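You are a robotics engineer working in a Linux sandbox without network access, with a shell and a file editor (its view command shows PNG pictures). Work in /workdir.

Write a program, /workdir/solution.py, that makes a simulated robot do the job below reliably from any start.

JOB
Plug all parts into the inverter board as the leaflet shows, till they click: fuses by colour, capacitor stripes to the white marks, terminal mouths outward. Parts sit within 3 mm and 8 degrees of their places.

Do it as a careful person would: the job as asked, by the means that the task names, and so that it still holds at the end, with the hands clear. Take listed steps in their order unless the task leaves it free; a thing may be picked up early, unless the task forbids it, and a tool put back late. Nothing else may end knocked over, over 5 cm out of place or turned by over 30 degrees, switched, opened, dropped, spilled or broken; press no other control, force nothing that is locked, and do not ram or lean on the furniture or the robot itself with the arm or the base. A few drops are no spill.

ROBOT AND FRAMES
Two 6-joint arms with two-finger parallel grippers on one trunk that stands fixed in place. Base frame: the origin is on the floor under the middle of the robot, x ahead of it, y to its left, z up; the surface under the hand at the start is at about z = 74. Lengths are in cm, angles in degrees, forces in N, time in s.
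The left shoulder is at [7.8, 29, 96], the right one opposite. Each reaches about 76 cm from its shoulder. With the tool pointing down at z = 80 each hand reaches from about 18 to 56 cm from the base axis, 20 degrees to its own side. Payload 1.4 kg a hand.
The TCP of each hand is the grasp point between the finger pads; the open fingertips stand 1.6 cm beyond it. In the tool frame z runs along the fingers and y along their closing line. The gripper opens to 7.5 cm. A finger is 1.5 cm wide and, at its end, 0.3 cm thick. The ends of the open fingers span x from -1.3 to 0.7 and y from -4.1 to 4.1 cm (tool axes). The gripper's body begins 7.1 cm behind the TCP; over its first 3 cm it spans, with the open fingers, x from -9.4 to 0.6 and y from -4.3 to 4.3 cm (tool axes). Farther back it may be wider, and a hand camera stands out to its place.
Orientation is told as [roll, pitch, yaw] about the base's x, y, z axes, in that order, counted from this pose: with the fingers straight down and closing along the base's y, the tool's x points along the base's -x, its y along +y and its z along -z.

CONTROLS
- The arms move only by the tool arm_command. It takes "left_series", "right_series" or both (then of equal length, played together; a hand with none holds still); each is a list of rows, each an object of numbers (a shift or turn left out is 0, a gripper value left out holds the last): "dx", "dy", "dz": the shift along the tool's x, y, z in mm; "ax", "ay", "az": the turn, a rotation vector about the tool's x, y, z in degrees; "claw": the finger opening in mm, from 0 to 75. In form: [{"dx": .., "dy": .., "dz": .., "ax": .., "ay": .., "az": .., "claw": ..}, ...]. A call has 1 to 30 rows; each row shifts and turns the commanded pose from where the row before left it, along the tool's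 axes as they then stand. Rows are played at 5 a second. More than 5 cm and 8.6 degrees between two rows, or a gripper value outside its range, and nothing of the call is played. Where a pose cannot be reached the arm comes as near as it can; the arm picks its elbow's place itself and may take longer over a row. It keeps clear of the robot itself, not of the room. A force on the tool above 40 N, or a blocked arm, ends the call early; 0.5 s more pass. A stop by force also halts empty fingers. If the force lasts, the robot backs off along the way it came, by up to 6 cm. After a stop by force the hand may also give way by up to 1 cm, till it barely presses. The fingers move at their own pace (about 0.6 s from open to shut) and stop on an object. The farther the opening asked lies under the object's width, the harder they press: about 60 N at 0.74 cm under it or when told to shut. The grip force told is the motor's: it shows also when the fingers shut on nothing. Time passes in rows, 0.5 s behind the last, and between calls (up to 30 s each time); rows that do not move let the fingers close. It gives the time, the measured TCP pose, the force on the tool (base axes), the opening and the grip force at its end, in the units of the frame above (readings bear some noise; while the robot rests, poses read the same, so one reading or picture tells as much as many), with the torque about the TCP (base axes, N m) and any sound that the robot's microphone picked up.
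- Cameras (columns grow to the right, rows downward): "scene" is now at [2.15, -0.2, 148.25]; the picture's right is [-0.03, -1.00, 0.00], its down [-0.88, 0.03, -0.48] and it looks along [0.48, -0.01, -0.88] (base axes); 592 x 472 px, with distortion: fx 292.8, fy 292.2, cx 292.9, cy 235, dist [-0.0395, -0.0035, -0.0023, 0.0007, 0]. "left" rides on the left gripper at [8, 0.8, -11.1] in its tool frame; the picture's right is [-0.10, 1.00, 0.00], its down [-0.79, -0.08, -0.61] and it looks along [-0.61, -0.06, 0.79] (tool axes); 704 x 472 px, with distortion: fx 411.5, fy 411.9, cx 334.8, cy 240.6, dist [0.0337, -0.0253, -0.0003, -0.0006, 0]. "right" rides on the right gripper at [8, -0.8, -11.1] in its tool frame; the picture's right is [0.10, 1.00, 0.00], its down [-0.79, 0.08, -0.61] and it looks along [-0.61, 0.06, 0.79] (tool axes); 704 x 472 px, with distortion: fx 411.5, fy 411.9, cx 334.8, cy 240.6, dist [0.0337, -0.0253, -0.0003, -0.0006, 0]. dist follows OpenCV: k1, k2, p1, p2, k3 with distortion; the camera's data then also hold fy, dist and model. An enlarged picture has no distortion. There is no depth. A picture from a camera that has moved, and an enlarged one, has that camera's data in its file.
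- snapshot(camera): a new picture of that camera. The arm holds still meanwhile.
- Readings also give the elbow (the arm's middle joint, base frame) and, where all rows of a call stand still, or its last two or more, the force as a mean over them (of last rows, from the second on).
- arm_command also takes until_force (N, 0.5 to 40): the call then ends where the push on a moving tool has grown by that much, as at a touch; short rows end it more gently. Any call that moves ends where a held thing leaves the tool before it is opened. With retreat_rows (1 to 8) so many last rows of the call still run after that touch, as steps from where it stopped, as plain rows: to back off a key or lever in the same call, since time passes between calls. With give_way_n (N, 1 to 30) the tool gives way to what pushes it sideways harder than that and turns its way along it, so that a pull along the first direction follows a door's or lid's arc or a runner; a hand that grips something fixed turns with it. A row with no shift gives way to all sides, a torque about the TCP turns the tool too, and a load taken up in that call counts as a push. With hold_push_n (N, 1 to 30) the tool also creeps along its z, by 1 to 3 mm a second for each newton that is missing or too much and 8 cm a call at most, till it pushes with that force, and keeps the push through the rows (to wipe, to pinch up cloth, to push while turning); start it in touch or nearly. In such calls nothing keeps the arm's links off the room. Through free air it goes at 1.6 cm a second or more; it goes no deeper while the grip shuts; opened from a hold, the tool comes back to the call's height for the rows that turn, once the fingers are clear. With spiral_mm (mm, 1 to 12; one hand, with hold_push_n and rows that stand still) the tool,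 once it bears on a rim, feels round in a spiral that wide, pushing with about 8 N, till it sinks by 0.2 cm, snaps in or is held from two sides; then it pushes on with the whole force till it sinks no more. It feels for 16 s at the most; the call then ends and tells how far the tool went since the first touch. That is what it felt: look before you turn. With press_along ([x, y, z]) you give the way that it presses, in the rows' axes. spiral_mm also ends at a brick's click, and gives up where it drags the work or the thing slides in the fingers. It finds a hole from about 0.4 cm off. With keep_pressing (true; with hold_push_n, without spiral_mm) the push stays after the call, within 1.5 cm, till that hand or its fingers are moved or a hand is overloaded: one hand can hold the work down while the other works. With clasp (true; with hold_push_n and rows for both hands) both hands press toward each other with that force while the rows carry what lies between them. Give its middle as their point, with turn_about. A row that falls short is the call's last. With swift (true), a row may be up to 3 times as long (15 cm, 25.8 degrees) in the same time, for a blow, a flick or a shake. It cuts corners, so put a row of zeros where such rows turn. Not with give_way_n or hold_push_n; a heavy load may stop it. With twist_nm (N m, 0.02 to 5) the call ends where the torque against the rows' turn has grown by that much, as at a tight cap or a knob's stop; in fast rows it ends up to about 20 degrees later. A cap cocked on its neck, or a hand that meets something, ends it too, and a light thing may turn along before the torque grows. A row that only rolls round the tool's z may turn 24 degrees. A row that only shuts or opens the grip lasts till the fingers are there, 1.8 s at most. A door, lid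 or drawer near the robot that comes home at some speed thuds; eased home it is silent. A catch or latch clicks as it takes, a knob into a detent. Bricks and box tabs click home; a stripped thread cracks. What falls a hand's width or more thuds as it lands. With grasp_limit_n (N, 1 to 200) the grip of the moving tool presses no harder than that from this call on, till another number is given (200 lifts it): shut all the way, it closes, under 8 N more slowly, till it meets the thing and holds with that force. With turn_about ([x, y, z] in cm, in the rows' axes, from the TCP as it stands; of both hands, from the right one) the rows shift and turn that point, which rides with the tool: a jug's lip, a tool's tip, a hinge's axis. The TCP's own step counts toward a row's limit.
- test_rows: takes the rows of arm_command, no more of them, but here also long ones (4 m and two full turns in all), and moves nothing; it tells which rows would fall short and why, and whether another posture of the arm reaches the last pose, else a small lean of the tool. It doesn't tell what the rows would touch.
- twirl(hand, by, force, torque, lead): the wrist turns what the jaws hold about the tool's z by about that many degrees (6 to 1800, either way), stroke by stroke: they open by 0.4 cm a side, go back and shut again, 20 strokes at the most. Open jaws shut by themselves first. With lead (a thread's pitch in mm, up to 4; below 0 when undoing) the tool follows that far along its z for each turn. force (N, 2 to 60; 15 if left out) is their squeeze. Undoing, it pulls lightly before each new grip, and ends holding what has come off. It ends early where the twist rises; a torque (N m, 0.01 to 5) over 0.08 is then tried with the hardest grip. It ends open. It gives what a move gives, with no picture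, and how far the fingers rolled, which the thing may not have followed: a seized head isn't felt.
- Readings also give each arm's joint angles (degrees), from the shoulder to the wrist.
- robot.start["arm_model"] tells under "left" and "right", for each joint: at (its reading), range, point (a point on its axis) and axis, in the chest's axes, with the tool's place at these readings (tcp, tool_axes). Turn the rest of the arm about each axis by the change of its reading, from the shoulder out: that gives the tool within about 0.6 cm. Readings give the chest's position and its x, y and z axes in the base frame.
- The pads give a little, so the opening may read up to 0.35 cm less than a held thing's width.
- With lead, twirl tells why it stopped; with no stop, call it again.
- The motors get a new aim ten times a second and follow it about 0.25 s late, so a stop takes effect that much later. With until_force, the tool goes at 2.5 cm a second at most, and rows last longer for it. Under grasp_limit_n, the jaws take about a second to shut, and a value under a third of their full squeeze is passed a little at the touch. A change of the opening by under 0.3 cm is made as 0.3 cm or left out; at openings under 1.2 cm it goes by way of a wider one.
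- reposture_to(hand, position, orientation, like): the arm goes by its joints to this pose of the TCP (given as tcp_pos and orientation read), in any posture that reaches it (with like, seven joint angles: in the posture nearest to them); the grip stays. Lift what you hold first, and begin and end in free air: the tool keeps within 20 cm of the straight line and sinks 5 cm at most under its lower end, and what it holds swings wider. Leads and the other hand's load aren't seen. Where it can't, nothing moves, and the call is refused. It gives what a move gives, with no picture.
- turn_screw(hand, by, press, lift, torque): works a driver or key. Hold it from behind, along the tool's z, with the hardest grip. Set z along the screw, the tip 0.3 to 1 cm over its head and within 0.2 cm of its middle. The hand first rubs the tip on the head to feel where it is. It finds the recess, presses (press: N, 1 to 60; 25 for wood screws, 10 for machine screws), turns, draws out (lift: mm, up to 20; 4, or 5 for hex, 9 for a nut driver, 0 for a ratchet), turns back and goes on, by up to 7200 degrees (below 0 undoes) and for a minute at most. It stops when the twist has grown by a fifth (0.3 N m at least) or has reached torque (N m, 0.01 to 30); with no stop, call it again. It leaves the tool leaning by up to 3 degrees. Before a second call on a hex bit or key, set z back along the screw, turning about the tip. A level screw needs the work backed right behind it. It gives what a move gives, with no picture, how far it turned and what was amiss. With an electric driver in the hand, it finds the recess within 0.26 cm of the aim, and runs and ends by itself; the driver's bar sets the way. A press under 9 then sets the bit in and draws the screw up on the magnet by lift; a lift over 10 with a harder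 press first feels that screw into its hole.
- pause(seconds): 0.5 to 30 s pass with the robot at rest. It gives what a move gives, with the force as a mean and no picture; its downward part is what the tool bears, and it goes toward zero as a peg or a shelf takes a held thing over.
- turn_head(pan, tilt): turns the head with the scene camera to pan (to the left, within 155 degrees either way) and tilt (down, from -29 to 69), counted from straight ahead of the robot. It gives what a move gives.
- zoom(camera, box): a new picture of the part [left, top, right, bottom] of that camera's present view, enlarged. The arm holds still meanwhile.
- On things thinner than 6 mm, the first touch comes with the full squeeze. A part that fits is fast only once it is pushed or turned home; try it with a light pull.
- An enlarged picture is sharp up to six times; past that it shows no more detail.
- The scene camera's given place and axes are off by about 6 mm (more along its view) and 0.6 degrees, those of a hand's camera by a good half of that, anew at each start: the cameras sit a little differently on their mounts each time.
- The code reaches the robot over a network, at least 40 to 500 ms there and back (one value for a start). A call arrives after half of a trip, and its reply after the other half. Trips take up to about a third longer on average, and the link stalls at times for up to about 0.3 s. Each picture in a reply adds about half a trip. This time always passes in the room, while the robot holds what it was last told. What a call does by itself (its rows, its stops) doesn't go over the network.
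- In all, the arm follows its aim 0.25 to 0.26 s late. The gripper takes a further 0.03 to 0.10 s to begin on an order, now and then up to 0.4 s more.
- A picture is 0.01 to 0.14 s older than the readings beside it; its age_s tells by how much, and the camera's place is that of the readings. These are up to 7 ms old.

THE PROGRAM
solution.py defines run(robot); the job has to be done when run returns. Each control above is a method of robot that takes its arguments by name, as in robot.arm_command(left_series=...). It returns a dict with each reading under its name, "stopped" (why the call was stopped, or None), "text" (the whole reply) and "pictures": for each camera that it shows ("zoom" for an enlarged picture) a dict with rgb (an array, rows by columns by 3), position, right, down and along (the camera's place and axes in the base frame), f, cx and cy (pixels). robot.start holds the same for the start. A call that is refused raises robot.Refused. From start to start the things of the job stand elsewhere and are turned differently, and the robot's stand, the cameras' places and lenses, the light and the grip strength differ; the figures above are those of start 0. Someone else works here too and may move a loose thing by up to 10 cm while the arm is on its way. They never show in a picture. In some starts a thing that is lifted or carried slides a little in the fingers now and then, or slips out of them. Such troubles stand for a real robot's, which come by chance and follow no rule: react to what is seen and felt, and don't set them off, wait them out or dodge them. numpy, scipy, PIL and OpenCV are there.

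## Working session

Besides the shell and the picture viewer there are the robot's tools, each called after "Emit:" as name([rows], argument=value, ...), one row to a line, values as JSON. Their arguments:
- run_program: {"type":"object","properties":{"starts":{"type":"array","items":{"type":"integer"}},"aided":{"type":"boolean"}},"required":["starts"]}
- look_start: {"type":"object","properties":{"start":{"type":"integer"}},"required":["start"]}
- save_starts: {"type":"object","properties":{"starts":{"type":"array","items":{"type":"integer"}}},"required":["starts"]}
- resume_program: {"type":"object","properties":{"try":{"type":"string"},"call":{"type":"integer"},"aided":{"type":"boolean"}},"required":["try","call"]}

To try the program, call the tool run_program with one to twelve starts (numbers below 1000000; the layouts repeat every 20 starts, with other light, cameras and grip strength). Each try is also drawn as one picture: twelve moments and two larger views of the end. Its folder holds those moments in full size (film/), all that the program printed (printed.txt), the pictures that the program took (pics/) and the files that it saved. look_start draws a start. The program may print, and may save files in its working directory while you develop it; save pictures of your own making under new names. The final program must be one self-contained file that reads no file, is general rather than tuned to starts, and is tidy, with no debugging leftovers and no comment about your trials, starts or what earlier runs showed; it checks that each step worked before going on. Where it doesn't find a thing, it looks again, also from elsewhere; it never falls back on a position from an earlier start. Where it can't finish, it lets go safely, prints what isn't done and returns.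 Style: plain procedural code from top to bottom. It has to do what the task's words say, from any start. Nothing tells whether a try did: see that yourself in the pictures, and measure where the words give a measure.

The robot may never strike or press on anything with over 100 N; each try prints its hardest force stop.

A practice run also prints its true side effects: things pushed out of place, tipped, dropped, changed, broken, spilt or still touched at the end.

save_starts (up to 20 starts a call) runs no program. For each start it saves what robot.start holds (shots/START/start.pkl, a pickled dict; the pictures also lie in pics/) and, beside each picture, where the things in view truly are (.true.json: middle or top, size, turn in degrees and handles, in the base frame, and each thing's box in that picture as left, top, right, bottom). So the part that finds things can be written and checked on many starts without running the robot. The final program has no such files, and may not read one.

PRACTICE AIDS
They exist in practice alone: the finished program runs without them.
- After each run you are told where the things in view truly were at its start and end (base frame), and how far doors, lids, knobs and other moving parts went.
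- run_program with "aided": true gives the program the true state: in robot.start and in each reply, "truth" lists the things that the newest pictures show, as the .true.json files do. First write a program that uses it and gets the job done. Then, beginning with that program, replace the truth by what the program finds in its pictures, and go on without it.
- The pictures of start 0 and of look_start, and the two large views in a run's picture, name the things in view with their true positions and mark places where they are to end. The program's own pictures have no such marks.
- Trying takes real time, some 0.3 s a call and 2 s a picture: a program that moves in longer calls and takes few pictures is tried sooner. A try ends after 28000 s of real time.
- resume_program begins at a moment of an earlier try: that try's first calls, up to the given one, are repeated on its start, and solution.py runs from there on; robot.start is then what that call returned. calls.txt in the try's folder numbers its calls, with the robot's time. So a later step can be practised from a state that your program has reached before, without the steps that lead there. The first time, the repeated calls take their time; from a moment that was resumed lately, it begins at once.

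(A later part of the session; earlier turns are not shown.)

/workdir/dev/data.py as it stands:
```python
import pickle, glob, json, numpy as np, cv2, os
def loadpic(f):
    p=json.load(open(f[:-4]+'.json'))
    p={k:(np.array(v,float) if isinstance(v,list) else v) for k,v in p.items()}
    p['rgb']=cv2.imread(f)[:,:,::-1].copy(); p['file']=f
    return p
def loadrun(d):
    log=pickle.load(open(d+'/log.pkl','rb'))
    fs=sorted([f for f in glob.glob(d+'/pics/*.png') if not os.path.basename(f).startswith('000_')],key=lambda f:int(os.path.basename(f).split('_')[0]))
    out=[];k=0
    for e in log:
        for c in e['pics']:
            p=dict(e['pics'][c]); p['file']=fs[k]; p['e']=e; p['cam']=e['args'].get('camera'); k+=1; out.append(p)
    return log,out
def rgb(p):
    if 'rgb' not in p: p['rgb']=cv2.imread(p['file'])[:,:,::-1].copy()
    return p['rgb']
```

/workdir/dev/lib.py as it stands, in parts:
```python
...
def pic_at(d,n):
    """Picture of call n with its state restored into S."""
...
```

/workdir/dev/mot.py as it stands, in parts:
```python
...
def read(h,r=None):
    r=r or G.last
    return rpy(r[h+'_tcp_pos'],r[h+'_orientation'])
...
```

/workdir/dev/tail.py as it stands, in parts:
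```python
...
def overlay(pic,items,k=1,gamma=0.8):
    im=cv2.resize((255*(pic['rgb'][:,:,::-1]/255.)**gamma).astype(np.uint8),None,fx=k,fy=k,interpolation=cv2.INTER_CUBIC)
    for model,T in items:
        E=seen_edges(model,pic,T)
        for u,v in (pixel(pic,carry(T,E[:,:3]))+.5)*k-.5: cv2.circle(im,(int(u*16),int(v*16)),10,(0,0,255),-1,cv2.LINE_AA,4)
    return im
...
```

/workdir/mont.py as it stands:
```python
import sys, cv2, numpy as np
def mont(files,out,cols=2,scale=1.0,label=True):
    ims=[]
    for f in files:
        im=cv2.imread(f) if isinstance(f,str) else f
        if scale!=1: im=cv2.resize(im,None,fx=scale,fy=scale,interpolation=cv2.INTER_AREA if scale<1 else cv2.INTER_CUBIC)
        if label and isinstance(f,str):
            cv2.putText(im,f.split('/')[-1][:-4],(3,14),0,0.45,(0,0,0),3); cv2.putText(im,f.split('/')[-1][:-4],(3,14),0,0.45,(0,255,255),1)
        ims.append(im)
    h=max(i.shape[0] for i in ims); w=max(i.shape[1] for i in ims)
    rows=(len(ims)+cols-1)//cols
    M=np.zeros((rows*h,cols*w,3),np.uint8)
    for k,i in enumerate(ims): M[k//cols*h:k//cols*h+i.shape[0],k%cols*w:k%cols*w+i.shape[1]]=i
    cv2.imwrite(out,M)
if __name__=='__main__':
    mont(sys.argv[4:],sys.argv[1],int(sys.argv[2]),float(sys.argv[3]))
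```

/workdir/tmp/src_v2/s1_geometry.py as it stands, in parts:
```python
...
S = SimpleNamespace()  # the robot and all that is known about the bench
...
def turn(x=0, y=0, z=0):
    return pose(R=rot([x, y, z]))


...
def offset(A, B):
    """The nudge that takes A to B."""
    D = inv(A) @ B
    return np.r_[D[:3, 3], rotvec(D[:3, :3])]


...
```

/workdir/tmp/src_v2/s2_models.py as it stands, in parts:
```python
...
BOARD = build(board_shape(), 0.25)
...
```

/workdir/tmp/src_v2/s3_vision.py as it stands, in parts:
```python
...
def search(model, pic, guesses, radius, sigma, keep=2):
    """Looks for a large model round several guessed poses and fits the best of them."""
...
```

View /workdir/tmp/m.png

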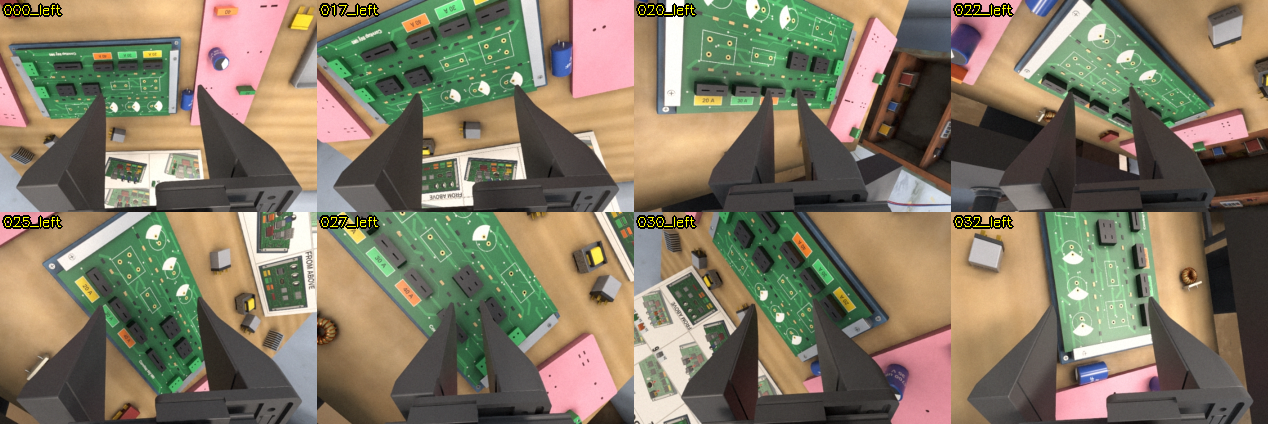

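```bash
cd /workdir; cat src/s3_vision.py
```

```text
# ---------------------------------------------------------------- fitting shapes to pictures
# A picture carries its camera's pose in the world ('pose') and the solids that hide things in it ('hiders').

def moved(solids, T, grow=0.):
    back = inv(T)
    return [faces @ back - [0, 0, 0, grow] for faces in solids]


def hidden(points, eye, solids):
    """Which points lie behind one of the convex solids, seen from the eye."""
    if not solids or not len(points):
        return np.zeros(len(points), bool)
    faces = np.vstack(solids).astype(np.float32)
    firsts = np.cumsum([0] + [len(s) for s in solids[:-1]])
    a = faces[:, :3] @ points.T.astype(np.float32) + (faces[:, 3:] + np.float32(0.012))
    b = (faces[:, :3] @ eye + faces[:, 3] + 0.012).astype(np.float32)[:, None]
    t = a / (a - b + np.float32(1e-9))
    enter = np.maximum.reduceat(np.where(a > 0, np.where(b > 0, 2, t), 0), firsts)
    leave = np.minimum.reduceat(np.where(b > 0, t, 1), firsts)
    return (enter < leave).any(0)


def lens(pic, C):
    """Pixels of points given in the camera's frame."""
    depth = np.maximum(C[..., 2], 0.1)
    x, y = C[..., 0] / depth, C[..., 1] / depth
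    if 'dist' in pic:
        k1, k2, p1, p2, k3 = pic['dist']
        r = np.minimum(x * x + y * y, 2)
        scale = 1 + r * (k1 + r * (k2 + r * k3))
        x, y = x * scale + 2 * p1 * x * y + p2 * (r + 2 * x * x), y * scale + p1 * (r + 2 * y * y) + 2 * p2 * x * y
    return np.stack([pic['f'] * x + pic['cx'], pic.get('fy', pic['f']) * y + pic['cy']], -1)


def pixel(pic, points):
    return lens(pic, carry(inv(pic['pose']), points))


def sight(pic, uv):
    """The direction in the world in which a pixel looks."""
    d = np.array([0., 0, 1])
    for _ in range(5):
        d[:2] += (uv - lens(pic, d)) / pic['f']
    return pic['pose'][:3, :3] @ unit(d)


def ground(pic, uv, z):
    """The point at height z that a pixel shows."""
    d = sight(pic, uv)
    return pic['pose'][:3, 3] + d * (z - pic['pose'][2, 3]) / min(d[2], -0.05)


def in_frame(pic, points, rim=3):
    uv = pixel(pic, points)
    return ((uv > rim) & (uv < np.array(pic['rgb'].shape[1::-1]) - 1 - rim)).all(-1)


def unhidden(rows, model, pic, T):
    rows = rows[in_frame(pic, carry(T, rows[:, :3]))]
    eye = carry(inv(T), pic['pose'][:3, 3])
    rows = rows[~hidden(rows[:, :3], eye, model.solids)]
    return rows[~hidden(carry(T, rows[:, :3]), pic['pose'][:3, 3], pic['hiders'])]


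def seen_edges(model, pic, T):
    """The outlines and creases of a model at pose T that the picture should show."""
    rows = model.edges
    view = unit(carry(inv(T), pic['pose'][:3, 3]) - rows[:, :3])
    a, b = (view * rows[:, 6:9]).sum(1), (view * rows[:, 9:12]).sum(1)
    crease = ((rows[:, 6:9] * rows[:, 9:12]).sum(1) < 0.6) & (a > 0.06) & (b > 0.06)
    return unhidden(rows[((a > 0) != (b > 0)) | crease], model, pic, T)


def seen_skin(model, pic, T):
    """Skin rows that the picture should show, with how squarely they face it in the last column."""
    rows = model.skin.copy()
    rows[:, 7] = (unit(carry(inv(T), pic['pose'][:3, 3]) - rows[:, :3]) * rows[:, 3:6]).sum(1)
    return unhidden(rows[rows[:, 7] > 0.15], model, pic, T)


def edge_pixels(pic, T, rows):
    """Camera-frame places, pixels, normals in the picture and weights of edge rows."""
    T = inv(pic['pose']) @ T
    C = carry(T, rows[:, :3])
    uv = lens(pic, C)
    along = lens(pic, C + 0.01 * rows[:, 3:6] @ T[:3, :3].T) - uv
    length = norm(along) + 1e-9
    weight = np.minimum(1, length * C[:, 2] / pic['f'] / 0.007) * rows[:, 12]
    return C, uv, along[:, ::-1] * [-1, 1] / length[:, None], weight


def log_colours(pic):
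    if 'log' not in pic:
        pic['log'] = np.log(cv2.GaussianBlur(pic['rgb'].astype(np.float32), (0, 0), 0.7) + 25)
    return pic['log']


def nearest_edges(pic, uv, normals, reach):
    """How far along each normal the picture has an edge, and how clear that edge is."""
    d = np.arange(-np.ceil(2 * reach) - 2, np.ceil(2 * reach) + 2.1, 0.5)
    places = (uv[:, None] + d[:, None] * normals[:, None]).astype(np.float32)
    aside = (normals[:, None, ::-1] * [1.2, -1.2]).astype(np.float32)
    profile = np.exp(sum(cv2.remap(log_colours(pic), places + s * aside, None, cv2.INTER_LINEAR,
                                   borderMode=cv2.BORDER_REPLICATE) for s in (-1, 0, 1)) / 3)
    slope, d = norm(profile[:, 3:] - profile[:, :-3]) / 1.5, (d[3:] + d[:-3]) / 2
    clear = slope / (slope + 0.025 * (profile[:, 3:] + profile[:, :-3]).mean(2))
    clear[:, 1:-1] *= (slope[:, 1:-1] >= slope[:, :-2]) & (slope[:, 1:-1] > slope[:, 2:])
    k = (clear * np.exp(-0.5 * (d / reach) ** 2))[:, 1:-1].argmax(1) + 1
    i = np.arange(len(k))
    a, b, c = slope[i, k - 1], slope[i, k], slope[i, k + 1]
    return d[k] + 0.25 * np.clip((a - c) / (a - 2 * b + c - 1e-6), -1, 1), clear[i, k] ** 2


def fit(model, pics, T, sigma, prior=None, frame=np.eye(4), reaches=(4, 3, 2, 1.5, 1.2, 1.2)):
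    """Moves a model from pose T onto the edges in the pictures.

    sigma: how far it may stray from the prior pose, as a nudge of the given frame of the model.
    Returns the pose, the information matrix of that nudge and the share of edges that match.
    """
    prior = T if prior is None else prior
    stiffness = np.diag(1 / np.square(sigma))
    for n, reach in enumerate(reaches):
        if n % 2 == 0:
            views = [(pic, rows) for pic in pics for rows in [seen_edges(model, pic, T)] if len(rows) > 9]
        if not views:
            return T, np.zeros((6, 6)), 0.
        table = []
        for pic, rows in views:
            C, uv, normals, weight = edge_pixels(pic, T, rows)
            F = inv(pic['pose']) @ T @ frame
            g = pic['f'] / C[:, 2:] * np.c_[normals, -(normals * C[:, :2]).sum(1) / C[:, 2]]
            table.append(np.column_stack([g @ F[:3, :3], np.radians(np.cross(C - F[:3, 3], g)) @ F[:3, :3],
                                          *nearest_edges(pic, uv, normals, reach), weight]))
        table = np.vstack(table)
        J, (miss, clear, weight) = table[:, :6], table[:, 6:].T
        pull, step = stiffness @ offset(prior @ frame, T @ frame), np.zeros(6)
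        for width in (1, 0.6, 0.45, 0.45):
            w = weight * clear / (1 + ((miss - J @ step) / (reach * width)) ** 2) ** 2 * 0.6 / reach ** 2
            information = J.T @ (J * w[:, None])
            step = np.linalg.solve(information + stiffness, J.T @ (w * miss) - pull)
        T = nudge(T @ frame, step) @ inv(frame)
    return T, information, (weight * clear * np.exp(-0.5 * ((miss - J @ step) / 0.9) ** 2)).sum() / weight.sum()


def edge_field(pic, blur):
    """The direction (as a doubled angle) and clearness of the edges at each pixel."""
    if ('field', blur) not in pic:
        gx, gy = (cv2.Sobel(log_colours(pic), -1, *order, scale=1 / 8) for order in ((1, 0), (0, 1)))
        xx, yy, xy = (gx * gx).sum(2), (gy * gy).sum(2), (gx * gy).sum(2)
        field = np.dstack([xx - yy, 2 * xy]) / (xx + yy + 0.005)[..., None]
        pic['field', blur] = cv2.GaussianBlur(field, (0, 0), blur).reshape(-1, 2) * np.float32(np.hypot(1, blur / 1.2))
    return pic['field', blur]


def shift_grid(radius, step):
    line = np.arange(-(radius // step), radius // step + 1) * step
    grid = np.stack(np.meshgrid(line, line), -1).reshape(-1, 2)
    return grid[norm(grid) <= radius + 0.5].astype(int)


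def shifted_pixels(pic, uv, shifts):
    height, width = pic['rgb'].shape[:2]
    u, v = np.rint(uv).astype(int).T[:, :, None]
    return np.clip(v + shifts[:, 1], 0, height - 1) * width + np.clip(u + shifts[:, 0], 0, width - 1)


def edge_scores(model, pic, T, shifts, blur):
    """How well the model's edges lie on the picture's, for each shift in pixels."""
    rows = seen_edges(model, pic, T)
    if len(rows) < 10:
        return np.zeros(len(shifts))
    _, uv, normals, weight = edge_pixels(pic, T, rows[::len(rows) // 300 + 1])
    field, i = edge_field(pic, blur), shifted_pixels(pic, uv, shifts)
    x, y = normals.T
    return ((weight * (x * x - y * y)) @ field[i, 0] + (weight * 2 * x * y) @ field[i, 1]) / weight.sum()


def swung(pic, T, shift):
    """Pose T, swung about the camera so that it appears shifted by so many pixels."""
    middle, eye = np.array(pic['rgb'].shape[1::-1]) / 2, pic['pose'][:3, 3]
    swing = rot(np.degrees(np.cross(sight(pic, middle), sight(pic, middle + shift))))
    return pose(eye - swing @ eye, swing) @ T


def search(model, pic, guesses, radius, sigma, keep=2):
    """Looks for a large model round several guessed poses and fits the best of them."""
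    shifts, found = shift_grid(radius, 4), []
    for T in guesses:
        scores = edge_scores(model, pic, T, shifts, 2.5)
        found.append((scores.max(), swung(pic, T, shifts[scores.argmax()])))
    fits = []
    for _, T in sorted(found, key=lambda f: -f[0])[:keep]:
        T = fit(model, [pic], T, sigma, reaches=(8, 8, 6, 5, 4, 3))[0]
        fits.append(fit(model, [pic], T, sigma, reaches=(3, 2, 2, 1.5, 1.2, 1.2)))
    return max(fits, key=lambda f: f[2])
```

```bash
cd /workdir; export OMP_NUM_THREADS=1; cat > tmp/c1.py <<'E'
exec(open('/workdir/dev/lib.py').read())
d=sys.argv[1]; ims=[]
ns=[int(os.path.basename(f)[1:-4]) for f in sorted(glob.glob(d+'/p[0-9]*.pkl'))]
last=None
for n in ns:
    t=pickle.load(open(d+'/p%04d.pkl'%n,'rb'))
    if t[0]['camera']=='scene' or n>int(sys.argv[2]): continue
    p=pic_at(d,n)
    guesses = [p['pose'] @ turn(z=a) @ inv(p['pose']) @ S.board for a in (-6, -3, 0, 3, 6)]
    T,inf,q=search(BOARD,p,guesses,80,[2,2,2,4,4,4])
    print(n,p['camera'],os.path.basename(p['file']),'q %.2f'%q,offset(S.board,T),'rot cam',offset(p['pose'],S.board@inv(T)@p['pose']))
    ims.append(cv2.resize(overlay(p,[(BOARD,T)]),None,fx=.6,fy=.6,interpolation=cv2.INTER_AREA))
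while len(ims)%3: ims.append(ims[0]*0)
cv2.imwrite('tmp/m.png',np.vstack([np.hstack(ims[i:i+3]) for i in range(0,len(ims),3)]))
E
python3 tmp/c1.py runs/020_start8 40; grep -c . runs/020_start8/out.txt
```

```text
15 left 017_left.png q 0.33 [ 0.93 -1.37 -0.18 -2.19  2.77 -5.53] rot cam [ 0.7  -1.19 -0.09 -3.4   2.41 -5.06]
17 left 020_left.png q 0.22 [ 1.51 -0.46 -0.61  3.48 -3.86 -1.04] rot cam [ 1.08 -0.97 -1.63 -1.68 -3.08 -3.97]
19 left 022_left.png q 0.33 [ 0.21 -0.78  0.49  2.7  -2.02 -3.1 ] rot cam [ 0.1  -0.99 -0.34 -0.94  0.77 -4.42]
21 left 025_left.png q 0.29 [ 1.27 -0.64  0.05 -1.94 -3.05 -4.39] rot cam [-0.33  1.31 -0.26  5.11  0.26 -2.49]
23 left 027_left.png q 0.61 [ 0.01  0.    0.    0.02  0.05 -0.  ] rot cam [-0.01 -0.02 -0.   -0.05  0.02 -0.01]
25 left 030_left.png q 0.62 [-0.01  0.03 -0.02  0.03 -0.08 -0.  ] rot cam [-0.04 -0.02 -0.04 -0.02  0.06  0.06]
27 left 032_left.png q 0.63 [-0.02 -0.02  0.01  0.03 -0.03  0.06] rot cam [-0.05 -0.04 -0.01 -0.04  0.04  0.05]
1
```

View /workdir/tmp/m.png

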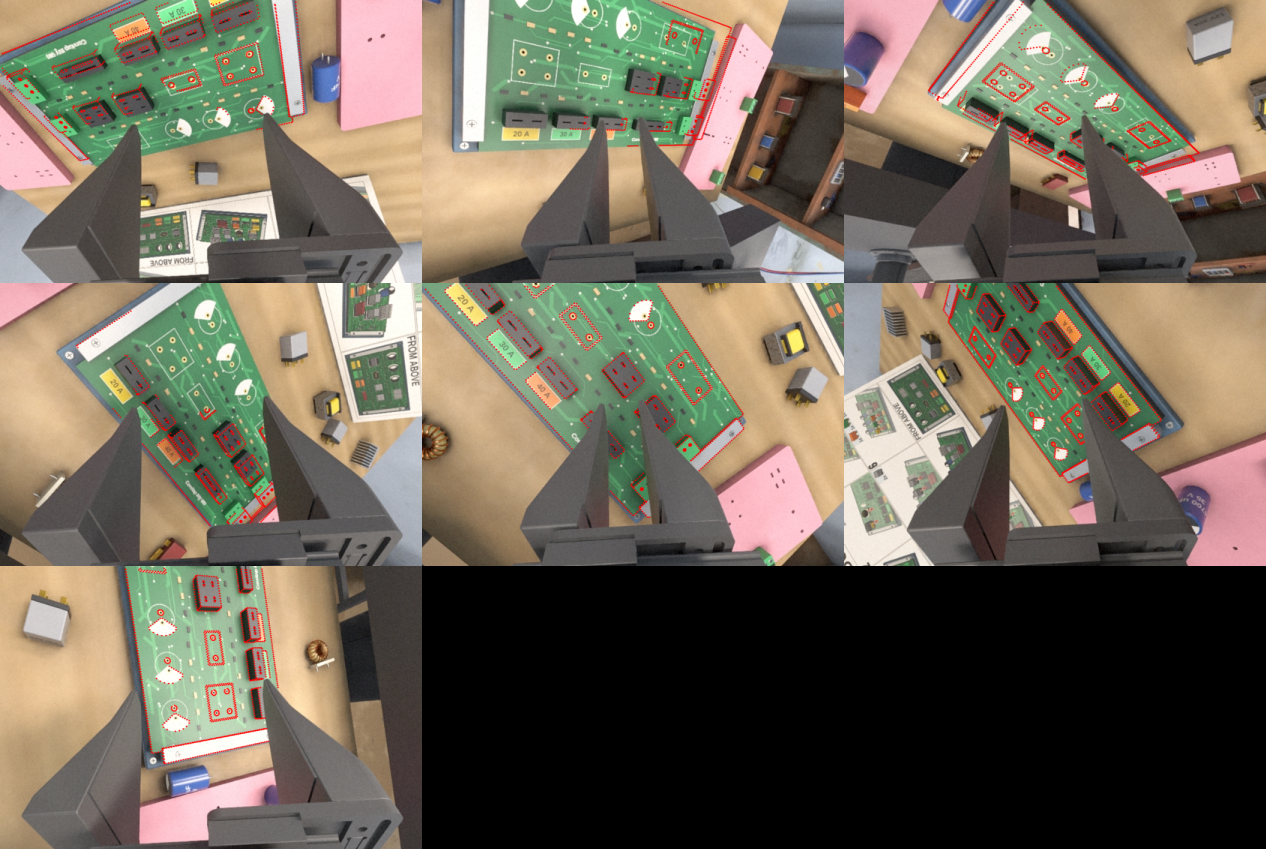

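```bash
cd /workdir; grep -vE "held |ways|moved|half way" runs/020_start14/out.txt | sed -n 14,110p | cut -c1-170
```

```text
[69 95s]   found choke 0.88 [31 -.81 75] up [0.00 1.00 -.03] yaw 128
[69 95s]   found yellow fuse 0.88 [32 25 76] up [0.02 .00 1.00] yaw -89
[69 95s]   survey done; missing set()
[70 95s]   label hues [28 138 56]
[70 95s] FETCH choke right cost 3.61 at [31 -.81 75] lean 8.42 w 3.40
[72 146s]   examine choke 1.00 [0.13 .01 .33 -1.26 -.04 -.32]
[75 153s]   close_in [-.11 -.06 -.04 .09 -.15 -.04] F=[-4 -4  2]
[76 154s]   gripped 2.97 of 3.40
[78 157s] OPTIONS choke right direct 12.33 handover 3.30 limit 12.33
[82 169s]   taker sees 0.80 [0.19 -.01 .08 .47 .04 -.18] q [33 39 82 65 48 -88] [38 -2.97 164 -44 61 -97] rooms [0.29 .29 .39 .44]
[84 174s]   close_in [-.01 .08 .03 .11 -.03 .18] F=[-2  3  2]
[89 184s] OPTIONS choke left direct 0.76 handover None limit 12.33
[92 191s]  ABOVE 0 aim [0.00 .00] place [-.30 -.38 1.25 -.82 .28 .04] seat [0.18 .12 .00 .17 .00 -.07] lean 8.81 u [-1.00 .10]
[101 204s]    steered 9 0.17 q3 45.72
[102 207s]  LAND place [0.42 .17 1.07 .69 -.86 -.14] pin 0.73 F=[-3  2  7]
[105 211s]  ABOVE 1 aim [0.00 .00] place [-.16 -.18 1.27 -.17 .24 -.00] seat [0.29 .08 .02 .12 -.16 -.08] lean 8.91 u [-1.00 .10]
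[114 224s]    steered 9 0.07 q3 45.45
[115 226s]  LAND place [0.10 .16 1.00 .26 -.64 .12] pin 0.73 F=[-4  4  7]
[118 231s]  ABOVE 2 aim [0.00 .00] place [0.05 -.10 1.40 -.10 -.25 -.08] seat [0.12 .13 .01 .05 -.12 .10] lean 9.26 u [-1.00 .10]
[120 234s]    steered 2 0.05 q3 44.41
[121 237s]  LAND place [0.26 .13 1.05 .20 -.50 -.11] pin 0.73 F=[-4  3  8]
[124 241s]  ABOVE 3 aim [0.00 .00] place [-.23 -.44 1.30 -.92 .30 -.06] seat [0.13 .22 .02 .17 -.10 .13] lean 8.64 u [-1.00 .10]
[130 250s]    steered 6 0.05 q3 44.48
[131 252s]  LAND place [0.17 .08 1.09 .04 -.60 -.03] pin 0.73 F=[-1  1  8]
[133 254s]  PRESS 12 place [0.22 .14 1.30 .43 -2.29 -.13] F=[ 3 -2 18] False
[137 260s]  ABOVE 4 aim [-.04 .00] place [-.46 -.41 1.39 -1.06 -.69 .18] seat [0.25 .22 -.00 .19 -.06 .04] lean 7.06 u [-1.00 .10]
[141 267s]    steered 4 0.06 q3 40.69
[142 269s]  LAND place [0.12 .18 1.20 -.15 -2.23 .24] pin 0.73 F=[ 5 -5 10]
[145 273s]  ABOVE 5 aim [-.04 .00] place [-.48 -.33 1.44 -.72 -.29 -.02] seat [0.32 .25 .04 .18 -.07 -.03] lean 5.66 u [-1.00 .10]
[151 282s]    steered 6 0.05 q3 36.39
[152 285s]  LAND place [0.21 .13 1.23 -.04 -2.03 -.02] pin 0.73 F=[ 2 -2  9]
[155 289s]  ABOVE 6 aim [-.04 .00] place [-.07 .02 1.36 .34 -.81 -.13] seat [0.38 .37 .10 .05 -.06 -.01] lean 5.29 u [-1.00 .10]
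[156 291s]    steered 1 0.04 q3 30.73
[157 293s]  LAND place [0.20 .29 1.19 .77 -1.41 -.13] pin 0.73 F=[-1  1  8]
[160 297s]   weak board 0.15
[160 297s]  ABOVE 7 aim [-.04 .00] place [-.23 -.01 1.71 .86 -.76 -.02] seat [0.73 .80 .18 .14 -.13 .09] lean 5.35 u [-1.00 .10]
[169 311s]    steered 9 0.32 q3 24.70
[170 313s]  LAND place [-.21 .12 .84 .52 -.71 .02] pin 0.73 F=[ 2 -2 11]
[173 317s]  ABOVE 8 aim [0.00 .00] place [-.21 .00 1.14 1.21 -.43 -.29] seat [0.63 .67 .26 -.38 .19 .02] lean 4.68 u [-1.00 .10]
[180 328s]    steered 7 0.04 q3 27.09
[181 330s]  LAND place [0.09 .09 .94 1.36 -1.33 -.31] pin 0.73 F=[-5  4  7]
[183 332s]  PRESS 20 place [0.29 .22 1.39 1.24 -1.25 -.31] F=[ 2 -2 18] False
[186 337s]   text: stopped in row 1 (left hand): the force on the tool passed its limit at 40 N (the readings are from after the stop); the commanded pose is now the meas
[186 337s] TROUBLE the left arm was stopped: stopped in row 1 (left hand): the force on the tool passed its limit at 40 N (the readings are from after the stop); the comm
[188 341s] OPTIONS choke left direct 3.52 handover None limit 12.33
[192 346s]   weak board 0.26
[192 346s]  ABOVE 0 aim [0.00 .00] place [-.44 -.40 1.66 -.32 -.64 .17] seat [0.41 .37 .05 .09 .04 -.06] lean 4.21 u [-1.00 .09]
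[196 353s]    steered 4 0.05 q3 29.98
[197 356s]  LAND place [0.44 .32 1.22 1.13 -2.13 -.04] pin 0.73 F=[-7  5  7]
[200 359s]  ABOVE 1 aim [0.00 .00] place [-.31 -.24 1.43 1.01 -.85 .01] seat [0.67 .66 .24 -.27 .32 -.05] lean 4.07 u [-1.00 .09]
[201 361s]   text: stopped in row 2 (left hand): the force on the tool passed its limit at 40 N (the readings are from after the stop); the commanded pose is now the meas
[201 361s] TROUBLE the left arm was stopped: stopped in row 2 (left hand): the force on the tool passed its limit at 40 N (the readings are from after the stop); the comm
[203 366s] OPTIONS choke left direct 6.42 handover None limit 12.33
[205 368s] TROUBLE the left arm did not arrive
[206 370s] OPTIONS choke left direct 6.42 handover None limit 12.33
[208 373s] TROUBLE the left arm did not arrive
[210 378s] OPTIONS choke left direct 6.42 handover None limit 12.33
[214 383s]  ABOVE 0 aim [0.00 .00] place [-.11 -.01 1.36 .36 -2.31 -.05] seat [0.23 .05 -.28 -.17 .37 -.02] lean 3.76 u [-.98 .18]
[219 391s]    steered 5 0.04 q3 33.18
[220 393s]  LAND place [0.23 .23 1.47 .82 -3.40 -.09] pin 0.73 F=[-2  3  9]
[223 397s]   weak board 0.22
[223 397s]   NO BOARD 0.38
[223 397s]  ABOVE 1 aim [0.00 .00] place [0.73 .91 2.73 2.86 -2.64 .04] seat [0.23 .05 -.28 -.17 .37 -.02] lean 4.76 u [-.98 .18]
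[226 401s]   weak board 0.13
[226 401s]  ABOVE 2 aim [0.00 .00] place [-.41 -.45 1.40 1.38 -1.14 .18] seat [0.77 .64 .21 -.25 .16 -.20] lean 2.80 u [-.98 .18]
[235 415s]    steered 9 0.28 q3 24.02
[236 418s]  LAND place [-.18 -.12 1.13 1.89 -1.73 .35] pin 0.73 F=[ 3 -3 11]
[238 421s]   text: stopped in row 4 (left hand): the force on the tool passed its limit at 40 N (the readings are from after the stop); the commanded pose is now the meas
[238 421s] TROUBLE the left arm was stopped: stopped in row 4 (left hand): the force on the tool passed its limit at 40 N (the readings are from after the stop); the comm
[240 425s] ===== choke False took 330 real 520
[240 425s]   lay at [31 -6.00 76] up [0.00 .00 1.00] lean 1.62
[245 435s] FETCH transformer right cost 2.35 at [50 -25 77] lean 21.04 w 3.60
[249 447s]   examine transformer 1.10 [0.01 .18 .12 .45 -.65 -.81]
[251 452s]   close_in [-.09 -.03 -.09 .02 -.21 -.01] F=[-5  0  1]
[252 454s]   gripped 3.53 of 3.60
[254 456s] OPTIONS transformer right direct 1.30 handover None limit 12.08
[257 462s]  ABOVE 0 aim [0.00 .00] place [0.50 -.83 .73 -1.79 -.74 .34] seat [-.08 .18 .09 .25 -.25 -.25] lean 18.72 u [0.09 -1.00]
[260 467s]  ABOVE 1 aim [0.00 .00] place [0.06 .00 1.50 -.15 -.06 .12] seat [-.07 .13 .10 .22 -.28 -.27] lean 20.21 u [0.09 -1.00]
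[265 475s]    steered 5 0.07 q3 43.59
[266 477s]  LAND place [0.10 -.08 .61 -.85 .22 .08] pin 0.80 F=[-6 -4  5]
[268 479s]  PRESS 12 place [-.13 -.20 .69 -1.07 .29 .31] F=[ 1  1 16] False
[272 485s]  ABOVE 2 aim [0.00 .04] place [0.24 -.12 1.36 .07 -.24 -.09] seat [0.04 .25 .14 .23 -.26 -.28] lean 20.48 u [0.09 -1.00]
[280 497s]    steered 8 0.08 q3 45.51
[281 500s]  LAND place [0.04 -.11 .58 -.40 .24 -.10] pin 0.80 F=[-6 -5  5]
[283 502s]  PRESS 12 place [-.02 -.14 .69 -.35 .12 .07] F=[ 1  3 16] False
[287 508s]  ABOVE 3 aim [0.00 .08] place [0.03 -.12 1.30 .06 .01 .07] seat [0.14 .28 .06 .17 -.35 -.38] lean 19.94 u [0.09 -1.00]
[289 511s]    steered 2 0.06 q3 43.52
[290 514s]  LAND place [-.01 .14 .14 .40 -.21 -.05] pin 0.80 F=[1 1 6]
[292 516s]  PRESS 12 place [-.00 .13 .11 .10 -.31 -.06] F=[ 3  2 14] False
[293 519s]   text: heard: snap
[293 519s]  PRESS 22 snap F=[-1 -1 22]
[296 524s] ===== transformer True took 99 real 640
[298 530s]   inspect transformer 0.59 0.61
[299 530s]   inspect transformer 0.59 0.61
[299 530s] FETCH capacitor left cost 3.62 at [47 19 77] lean 19.94 w 2.50
[301 538s]   examine capacitor 1.04 [-.11 .10 -.06 .23 1.05 .71]
[303 545s]   close_in [0.01 .04 .01 .07 .09 -.08] F=[-5  2  1]
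```

```bash
cd /workdir; ls runs/020_start14/o*held* | sed -n 1,16p | xargs -n1 basename | tr '\n' ' '; rm -f tmp/m.png; python3 mont.py tmp/m.png 4 0.8 $(ls runs/020_start14/o*held* | sed -n '3,10p'); grep -E "moved" runs/020_start14/out.txt | sed -n 1,14p; ls runs/020_start14/film
```

```text
o0078_held.jpg o0080_held.jpg o0089_held.jpg o0092_held.jpg o0105_held.jpg o0118_held.jpg o0124_held.jpg o0133_held.jpg o0137_held.jpg o0145_held.jpg o0155_held.jpg o0160_held.jpg o0173_held.jpg o0183_held.jpg o0192_held.jpg o0200_held.jpg [78 157s]      moved 0.85 [0.01 .00 -.04 .21 -.08 -.02]
[80 161s]      moved 0.56 [-.00 .00 .01 1.37 .06 .02]
[85 175s]   taken 1.40 of 1.50 F=[-2  4  4] giver moved [0.08 -.06 -.06]
[89 184s]      moved 0.76 [-.03 .04 .02 .12 -.77 -.00]
[92 191s]      moved 0.67 [-.01 -.00 .01 -.01 -.08 .07]
[105 211s]      moved 0.66 [-.01 .00 .01 .00 -.08 .04]
[118 231s]      moved 0.66 [-.01 .00 .01 .01 -.09 -.02]
[124 241s]      moved 0.68 [-.00 .00 .01 -.01 -.10 .00]
[133 254s]      moved 0.62 [0.02 .02 .02 .08 -1.56 -.10]
[137 260s]      moved 0.72 [-.00 -.02 .04 -.13 -.98 .17]
[145 273s]      moved 0.72 [0.02 -.00 .01 -.03 -.98 -.02]
[155 289s]      moved 0.66 [0.04 -.01 -.04 -.03 -.86 -.06]
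[160 297s]      moved 0.70 [-.00 .00 .00 .03 -.03 .01]
[173 317s]      moved 0.69 [0.00 -.01 -.00 -.04 -.01 -.00]
00_0s.png
01_40s.png
02_86s.png
03_139s.png
04_200s.png
05_309s.png
06_426s.png
07_619s.png
08_724s.png
09_894s.png
10_1032s.png
11_1219s.png
```

View /workdir/tmp/m.png

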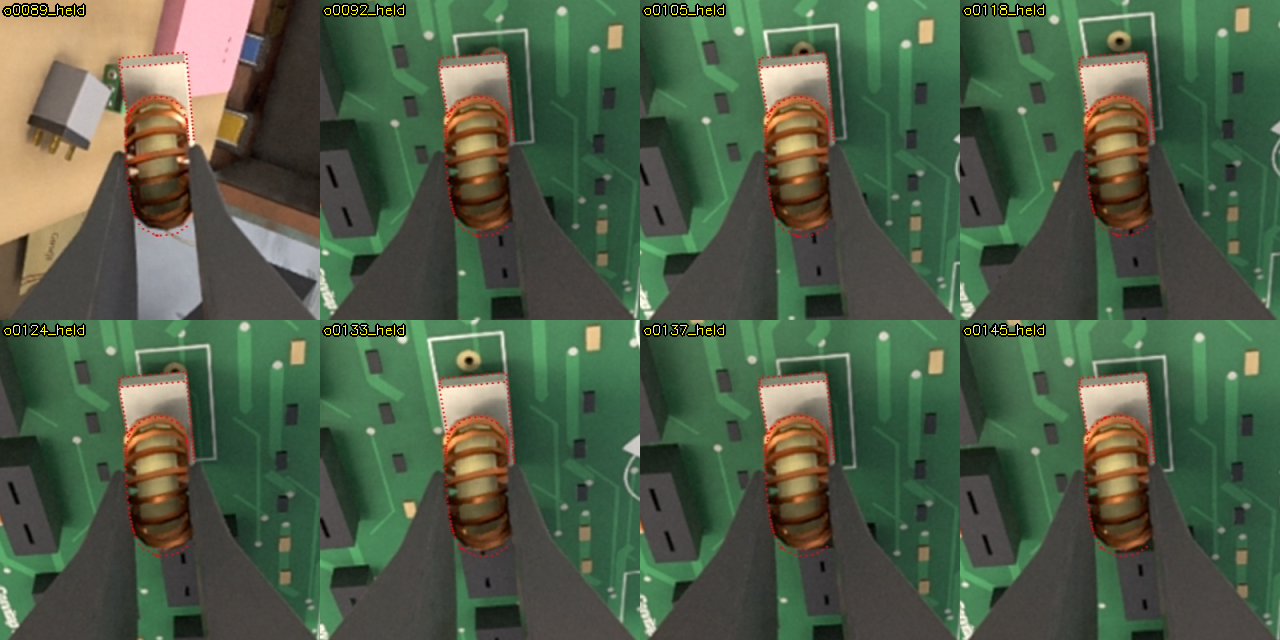

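```bash
cd /workdir; for s in 3 5; do echo == $s; grep -E "ABOVE|LAND|PRESS|=====|TROUBLE|steered" runs/020_start$s/out.txt | python3 -c "
import sys,re
out=''
for l in sys.stdin:
    if 'ABOVE' in l:
        m=re.search(r'ABOVE (\d+) aim (\[.*?\]).*lean (\S+)',l); out+='\n %s%s L%.0f'%(m[1],m[2].replace('0.','.'),float(m[3]))
    elif 'steered' in l: w=l.split(); out+=' s%s q%.0f'%(w[3],float(w[6]))
    elif 'LAND' in l:
        m=re.search(r'place \[(.*?)\] pin (\S+)',l); v=list(map(float,m[1].split())); out+=' land %.2f %.2f dz%.2f t%.0f,%.0f'%(v[0],v[1],v[2]-float(m[2]),v[3],v[4]); pin=float(m[2])
    elif 'PRESS' in l:
        m=re.search(r'PRESS (\d+) place \[(.*?)\]',l)
        if m: v=list(map(float,m[2].split())); out+=' |P%s %.2f %.2f dz%.2f'%(m[1],v[0],v[1],v[2]-pin)
        else: out+=' SNAP'
    else: out+='\n'+l[:60].strip()
print(out)
" > tmp/l$s.txt; done; head -70 tmp/l3.txt
```

```text
== 3
== 5

 0[.00 .00] L0 s9 q66 land 0.13 -0.25 dz-0.09 t-0,0
 1[.00 .00] L0 s4 q65 land 0.08 -0.07 dz-0.10 t-0,0 SNAP
[111 227s] ===== choke True took 130 real 260
 0[.00 .00] L0 s4 q75 land 0.09 0.13 dz-0.79 t0,0 |P12 0.01 0.11 dz-0.77 SNAP
[159 336s] ===== transformer True took 109 real 376
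 0[.00 .00] L0
 1[.00 .00] L0 s3 q53 land -0.00 0.02 dz-0.22 t0,0 |P12 0.04 -0.00 dz-0.38 SNAP
[184 388s] ===== capacitor True took 47 real 443
 0[.00 .00] L0 s3 q54 land 0.04 -0.08 dz-0.16 t1,0 SNAP
[202 423s] ===== capacitor True took 36 real 493
 0[.00 .00] L10 s2 q72 land 0.01 -0.06 dz-0.06 t0,-1 SNAP
[232 499s] ===== capacitor True took 76 real 590
[241 523s] TROUBLE the grip on the heat sink missed
 0[.00 .00] L31 s2 q53 land -0.07 -0.15 dz-0.05 t-1,-0 |P12 0.07 -0.17 dz0.08
 1[.00 .00] L30 s5 q52 land -0.09 -0.05 dz-0.02 t-0,1 |P12 0.11 -0.16 dz0.07
 2[.04 .00] L30 s6 q51 land -0.20 0.12 dz-0.64 t-0,1 |P12 -0.08 0.05 dz-0.61 SNAP
[299 638s] ===== heat sink True took 134 real 786
 0[.00 .00] L0 s2 q84 land -0.02 -0.05 dz-0.36 t-1,-0 |P12 0.05 0.15 dz-0.42 SNAP
[319 679s] ===== driver True took 41 real 840
 0[.00 .00] L9 s4 q57 land 0.02 -0.03 dz-0.31 t-0,1 SNAP
[351 750s] ===== relay True took 66 real 916
 0[.00 .00] L18 s4 q56 land 0.08 -0.08 dz0.06 t0,0 |P12 0.03 -0.02 dz0.13
 1[.00 .04] L19 s5 q56 land 0.06 0.04 dz0.02 t0,1 |P12 -0.16 0.25 dz0.13
 2[-.04 .00] L19 s5 q58 land 0.06 -0.02 dz0.07 t0,0 |P12 0.06 0.05 dz0.15
 3[-.08 -.04] L19 s8 q58 land 0.02 0.02 dz0.07 t-0,0 |P12 0.08 -0.04 dz0.17
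 4[-.08 -.12] L20 s4 q60 land -0.04 -0.16 dz0.06 t-0,0 |P20 -0.21 -0.01 dz0.15
 5[-.04 .16] L20 s5 q60 land 0.08 0.08 dz0.07 t-0,-0 |P20 0.09 0.07 dz0.17
 6[-.04 .16] L20 s9 q60 land -0.09 -0.39 dz0.04 t-2,0
 7[-.04 .16] L22 s8 q61 land 0.01 0.18 dz0.01 t-0,-1 |P20 0.18 0.12 dz0.18
 8[-.12 .00] L20
 9[-.12 .00] L22 s1 q63 land -0.18 -0.01 dz0.02 t-0,0 |P20 -0.05 -0.03 dz0.15
 10[-.08 .08] L21
 11[-.08 .08] L23 s3 q64 land -0.02 0.06 dz0.05 t-0,-0 |P20 -0.11 0.14 dz0.15
 12[-.04 -.20] L22
 13[-.04 -.20] L23 s5 q65 land 0.01 -0.31 dz-0.12 t0,0 SNAP
[513 1027s] ===== relay True took 277 real 1258
 0[.00 .00] L11 s1 q80 land -0.11 -0.06 dz-0.38 t-0,-0 |P12 -0.08 0.05 dz-0.82 SNAP
[545 1098s] ===== orange fuse True took 65 real 1363
 0[.00 .00] L0 s6 q44 land -0.04 0.06 dz-0.63 t1,-1 SNAP
[580 1175s] ===== green fuse True took 77 real 1472
 0[.00 .00] L1 s2 q95 land 0.10 0.02 dz-0.33 t-1,-1 SNAP
[598 1215s] ===== yellow fuse True took 40 real 1521
 0[.00 .00] L0 s2 q77 land 0.02 -0.00 dz-0.15 t-1,-0 |P12 0.02 -0.00 dz-0.33 SNAP
[620 1256s] ===== terminal True took 36 real 1581
 0[.00 .00] L0 s4 q94 land 0.02 -0.12 dz-0.12 t-0,-0 |P12 0.04 -0.21 dz0.05
 1[.00 .04] L0 s5 q94 land -0.01 0.11 dz-0.05 t-1,1 |P12 -0.25 -0.04 dz0.06
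 2[.00 .00] L0 s3 q94 land 0.17 0.08 dz-0.19 t-1,1 |P12 0.03 -0.03 dz-0.27 SNAP
[663 1327s] ===== terminal True took 71 real 1691
```

```bash
cd /workdir; cat > dev/lands.sh <<'E'
#!/bin/bash
grep -E "ABOVE|LAND|PRESS|=====|TROUBLE|steered" $1/out.txt | python3 -c "
import sys,re
out=''
for l in sys.stdin:
    if 'ABOVE' in l:
        m=re.search(r'\[(\d+) .*ABOVE (\d+) aim (\[.*?\]).*lean (\S+)',l); out+='\n %s %s%s L%.0f'%(m[1],m[2],m[3].replace('0.','.'),float(m[4]))
    elif 'steered' in l: w=l.split(); out+=' s%s q%.0f'%(w[3],float(w[6]))
    elif 'LAND' in l:
        m=re.search(r'place \[(.*?)\] pin (\S+)',l); v=list(map(float,m[1].split())); out+=(' land %.2f %.2f dz%.2f'%(v[0],v[1],v[2]-float(m[2]))).replace('0.','.'); pin=float(m[2])
    elif 'PRESS' in l:
        m=re.search(r'PRESS (\d+) place \[(.*?)\]',l)
        if m: v=list(map(float,m[2].split())); out+=(' |P%s %.2f %.2f dz%.2f'%(m[1],v[0],v[1],v[2]-pin)).replace('0.','.')
        else: out+=' SNAP'
    else: out+='\n'+l[:60].strip()
print(out)
"
E
chmod +x dev/lands.sh; dev/lands.sh runs/020_start5; dev/lands.sh runs/020_start14 | sed -n '26,200p'
```

```text
 89 0[.00 .00] L1 s3 q60 land -.20 -.06 dz-.12 SNAP
[97 178s] ===== choke True took 92 real 223
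 124 0[.00 .00] L0 s4 q77 land .10 -.15 dz-.75 |P12 -.00 -.02 dz-.70 SNAP
[135 262s] ===== transformer True took 84 real 308
 149 0[.00 .00] L1 s1 q55 land .03 .00 dz-.19 SNAP
[155 301s] ===== capacitor True took 33 real 354
 167 0[.00 .00] L0 s3 q57 land -.00 .01 dz-.18 |P12 .23 -.12 dz.00
 177 1[.04 -.04] L0 s4 q55 land .07 .05 dz-.15 |P12 .26 -.12 dz.00
 188 2[-.08 .04] L0 s2 q56 land -.15 -.29 dz-.13
 194 3[-.08 .04] L0 s5 q55 land -.09 .10 dz-.24 SNAP
[204 377s] ===== capacitor True took 76 real 455
 225 0[.00 .00] L20 s3 q52 land -.00 -.02 dz-.18 SNAP
[233 438s] ===== capacitor True took 61 real 543
 256 0[.00 .00] L30 s2 q45 land .18 -.13 dz-.15
 262 1[.00 .00] L30
 265 2[.00 .00] L31
 268 3[.00 .00] L31
 271 4[.00 .00] L31
 274 5[.00 .00] L31
 277 6[.00 .00] L31 s8 q44 land .08 -.09 dz-.07 |P20 .27 -.25 dz.11
 292 7[-.04 .00] L30
 295 8[-.04 .00] L31 s3 q43 land -.06 .03 dz-.07 |P20 .20 -.13 dz.07
 305 9[.04 .04] L31
 308 10[.04 .04] L31
 311 11[.04 .04] L32 s2 q48 land .10 -.14 dz-.15
 317 12[.04 .04] L33 s2 q49 land .02 -.14 dz-.68 SNAP
[324 589s] ===== heat sink True took 146 real 764
 347 0[.00 .00] L10 s7 q58 land .17 .01 dz-.09 |P12 .33 .00 dz-.20
 361 1[-.04 .00] L10 s9 q56 land -.12 .17 dz-.19
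 374 2[-.04 .00] L11 s4 q58 land .10 .02 dz-.12 |P12 .12 .04 dz.06
 385 3[-.04 .00] L11 s9 q58 land .02 .16 dz-.10
 398 4[-.08 .00] L11 s2 q58 land .09 .02 dz-.10 |P20 .30 .02 dz-.21
 407 5[-.08 .00] L10 s1 q57 land .13 -.05 dz-.04
 412 6[-.08 .00] L11 s3 q57 land .09 .02 dz.03
 419 7[-.08 .00] L12 s3 q58 land .08 .10 dz-.14
 426 8[-.12 .00] L11 s9 q59 land .04 -.22 dz-.03
 439 9[-.12 .00] L10
 442 10[-.12 .00] L11 s4 q57 land -.01 -.08 dz-.17 SNAP
[451 784s] ===== driver True took 194 real 1012
 477 0[.00 .00] L1 s5 q74 land -.07 -.02 dz-.17 |P12 -.01 .07 dz-.46 SNAP
[489 860s] ===== relay True took 71 real 1124
[496 874s] TROUBLE the grip on the relay missed
 519 0[.00 .00] L17
 522 1[.00 .00] L17
 525 2[.00 .00] L12
 528 3[.00 .00] L12
[529 934s] TROUBLE the left arm was stopped: stopped in row
 535 0[.00 .00] L17 s8 q34 land .45 .15 dz.44
 547 1[.00 .00] L18 s8 q33 land .21 .34 dz.37
 559 2[.00 .00] L18 s8 q26 land .52 .20 dz.47
[569 989s] TROUBLE the left arm was stopped: stopped in row
 575 0[.00 .00] L17 s9 q36 land -.42 -.02 dz.16
 588 1[.00 .00] L19 s1 q36 land .46 .19 dz.37
 593 2[.00 .00] L19 s2 q39 land .30 -.11 dz.28
 599 3[.00 .00] L19 s5 q38 land .46 .06 dz.41
 608 4[.00 .00] L19 s4 q38 land -.01 .12 dz.38 |P20 .29 -.01 dz.46
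 619 5[.00 .00] L15
[621 1065s] TROUBLE the left arm was stopped: stopped in row
 627 0[.00 .00] L17
 630 1[.00 .00] L18 s5 q35 land .25 -.08 dz.30
 639 2[.00 .00] L18
[641 1093s] TROUBLE the left arm was stopped: stopped in row
[643 1096s] ===== relay False took 236 real 1443
 661 0[.00 .00] L0 s1 q66 land .22 .10 dz-.11
 666 1[.00 .00] L0
[678 1163s] TROUBLE the grip on the orange fuse missed
 703 0[.00 .00] L1 s2 q81 land -.08 -.07 dz-.26 |P12 -.11 .09 dz-.91 SNAP
[712 1225s] ===== orange fuse True took 119 real 1639
 735 0[.00 .00] L11 s4 q82 land .00 -.06 dz-.15 |P12 .01 .13 dz-.29 SNAP
[746 1291s] ===== green fuse True took 66 real 1735
 771 0[.00 .00] L19 s2 q79 land -.16 .11 dz.26 |P12 -.60 .01 dz-.04
 780 1[.00 .00] L16 s1 q76 land -.02 .01 dz-.17 |P12 -.35 -.03 dz-.16
 788 2[.08 .00] L16 s1 q76 land .00 -.01 dz.13 |P12 -.44 -.03 dz-.18
 796 3[.12 .00] L16 s4 q75 land .06 -.03 dz.09 |P12 -.02 .02 dz-.11
 807 4[.16 .04] L15 s2 q74 land .06 .13 dz.04 |P20 .08 .19 dz.28
 816 5[-.16 -.04] L16 s6 q77 land -.30 -.09 dz.06 |P20 -.75 -.14 dz-.34 |P22 -.70 -.14 dz-.36
[828 1417s] TROUBLE the right arm was stopped: stopped in ro
 834 0[.00 .00] L16 s1 q76 land .13 .05 dz-.30 |P12 -.02 .00 dz-.79 SNAP
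[842 1437s] ===== yellow fuse True took 146 real 1936
 855 0[.00 .00] L0 s1 q86 land -.14 .05 dz-.29 SNAP
[861 1469s] ===== terminal True took 27 real 1972
 871 0[.00 .00] L0 s2 q101 land -.01 .07 dz-.18 |P12 .02 .03 dz-.37 SNAP
[880 1497s] ===== terminal True took 28 real 2009
[296 524s] ===== transformer True took 99 real 640
 309 0[.00 .00] L19
 312 1[.00 .00] L19
 315 2[.00 .00] L20 s4 q29 land .04 .07 dz-.21 |P12 .22 .01 dz.03
 326 3[-.04 -.04] L17
[327 587s] TROUBLE the left arm was stopped: stopped in row
 333 0[.00 .00] L19 s9 q32 land .16 .17 dz-.09 |P12 .17 -.16 dz.03
[348 621s] TROUBLE the left arm was stopped: stopped in row
 354 0[.00 .00] L19 s5 q36 land .15 -.08 dz-.18 |P12 .20 -.17 dz.03
[365 648s] TROUBLE the left arm was stopped: stopped in row
 371 0[.00 .00] L19
 374 1[.00 .00] L20 s8 q30 land .08 .21 dz-.19 |P12 .04 -.06 dz-.06
[387 683s] TROUBLE the left arm was stopped: stopped in row
 393 0[.00 .00] L20 s9 q35 land -.09 -.19 dz-.19 |P12 -.08 -.06 dz-.08
[408 717s] TROUBLE the left arm was stopped: stopped in row
[410 721s] ===== capacitor False took 191 real 910
 414 0[.00 .00] L19 s7 q56 land .05 .01 dz-.21 SNAP
[426 746s] ===== capacitor True took 26 real 937
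 450 0[.00 .00] L31 s5 q45 land .09 -.24 dz-.22
 459 1[.00 .00] L30 s2 q45 land .06 -.02 dz-.09 |P12 -.03 -.01 dz-.32 SNAP
[468 833s] ===== capacitor True took 87 real 1055
 497 0[.00 .00] L39
 500 1[.00 .00] L39
 503 2[.00 .00] L39 s5 q34 land .22 -.16 dz-.23
 512 3[.00 .00] L39
 515 4[.00 .00] L39
 518 5[.00 .00] L39
 521 6[.00 .00] L39 s9 q35 land .05 -.02 dz-.84 SNAP
[535 977s] ===== heat sink True took 136 real 1232
[538 982s] TROUBLE the driver is not where it was
[556 1020s] TROUBLE the driver is not where it was
[573 1055s] TROUBLE the driver is not where it was
[588 1086s] TROUBLE the driver is not where it was
[624 1206s] TROUBLE the driver is not where it was
[625 1208s] ===== driver False took 232 real 1557
```

```bash
cd /workdir; ls runs/020_start5/film | tr '\n' ' '; python3 - <<'E'
import cv2,glob,numpy as np
fs=['runs/020_start14/film/04_200s.png','runs/020_start14/film/05_309s.png','runs/020_start14/film/07_619s.png']+[f for f in sorted(glob.glob('runs/020_start5/film/*')) if 900<int(f.split('_')[-1][:-5])<1100]
ims=[cv2.imread(f) for f in fs]; print([i.shape for i in ims],fs)
ims=[cv2.resize(i[40:290,120:440],None,fx=2,fy=2,interpolation=cv2.INTER_CUBIC) for i in ims][:4]
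while len(ims)<4: ims.append(ims[0]*0)
cv2.imwrite('tmp/m.png',np.vstack([np.hstack(ims[:2]),np.hstack(ims[2:])]))
E
```

```text
00_0s.png 01_45s.png 02_87s.png 03_146s.png 04_240s.png 05_371s.png 06_525s.png 07_720s.png 08_888s.png 09_1092s.png 10_1277s.png 11_1501s.png [(400, 640, 3), (400, 640, 3), (400, 640, 3), (400, 640, 3)] ['runs/020_start14/film/04_200s.png', 'runs/020_start14/film/05_309s.png', 'runs/020_start14/film/07_619s.png', 'runs/020_start5/film/09_1092s.png']
```

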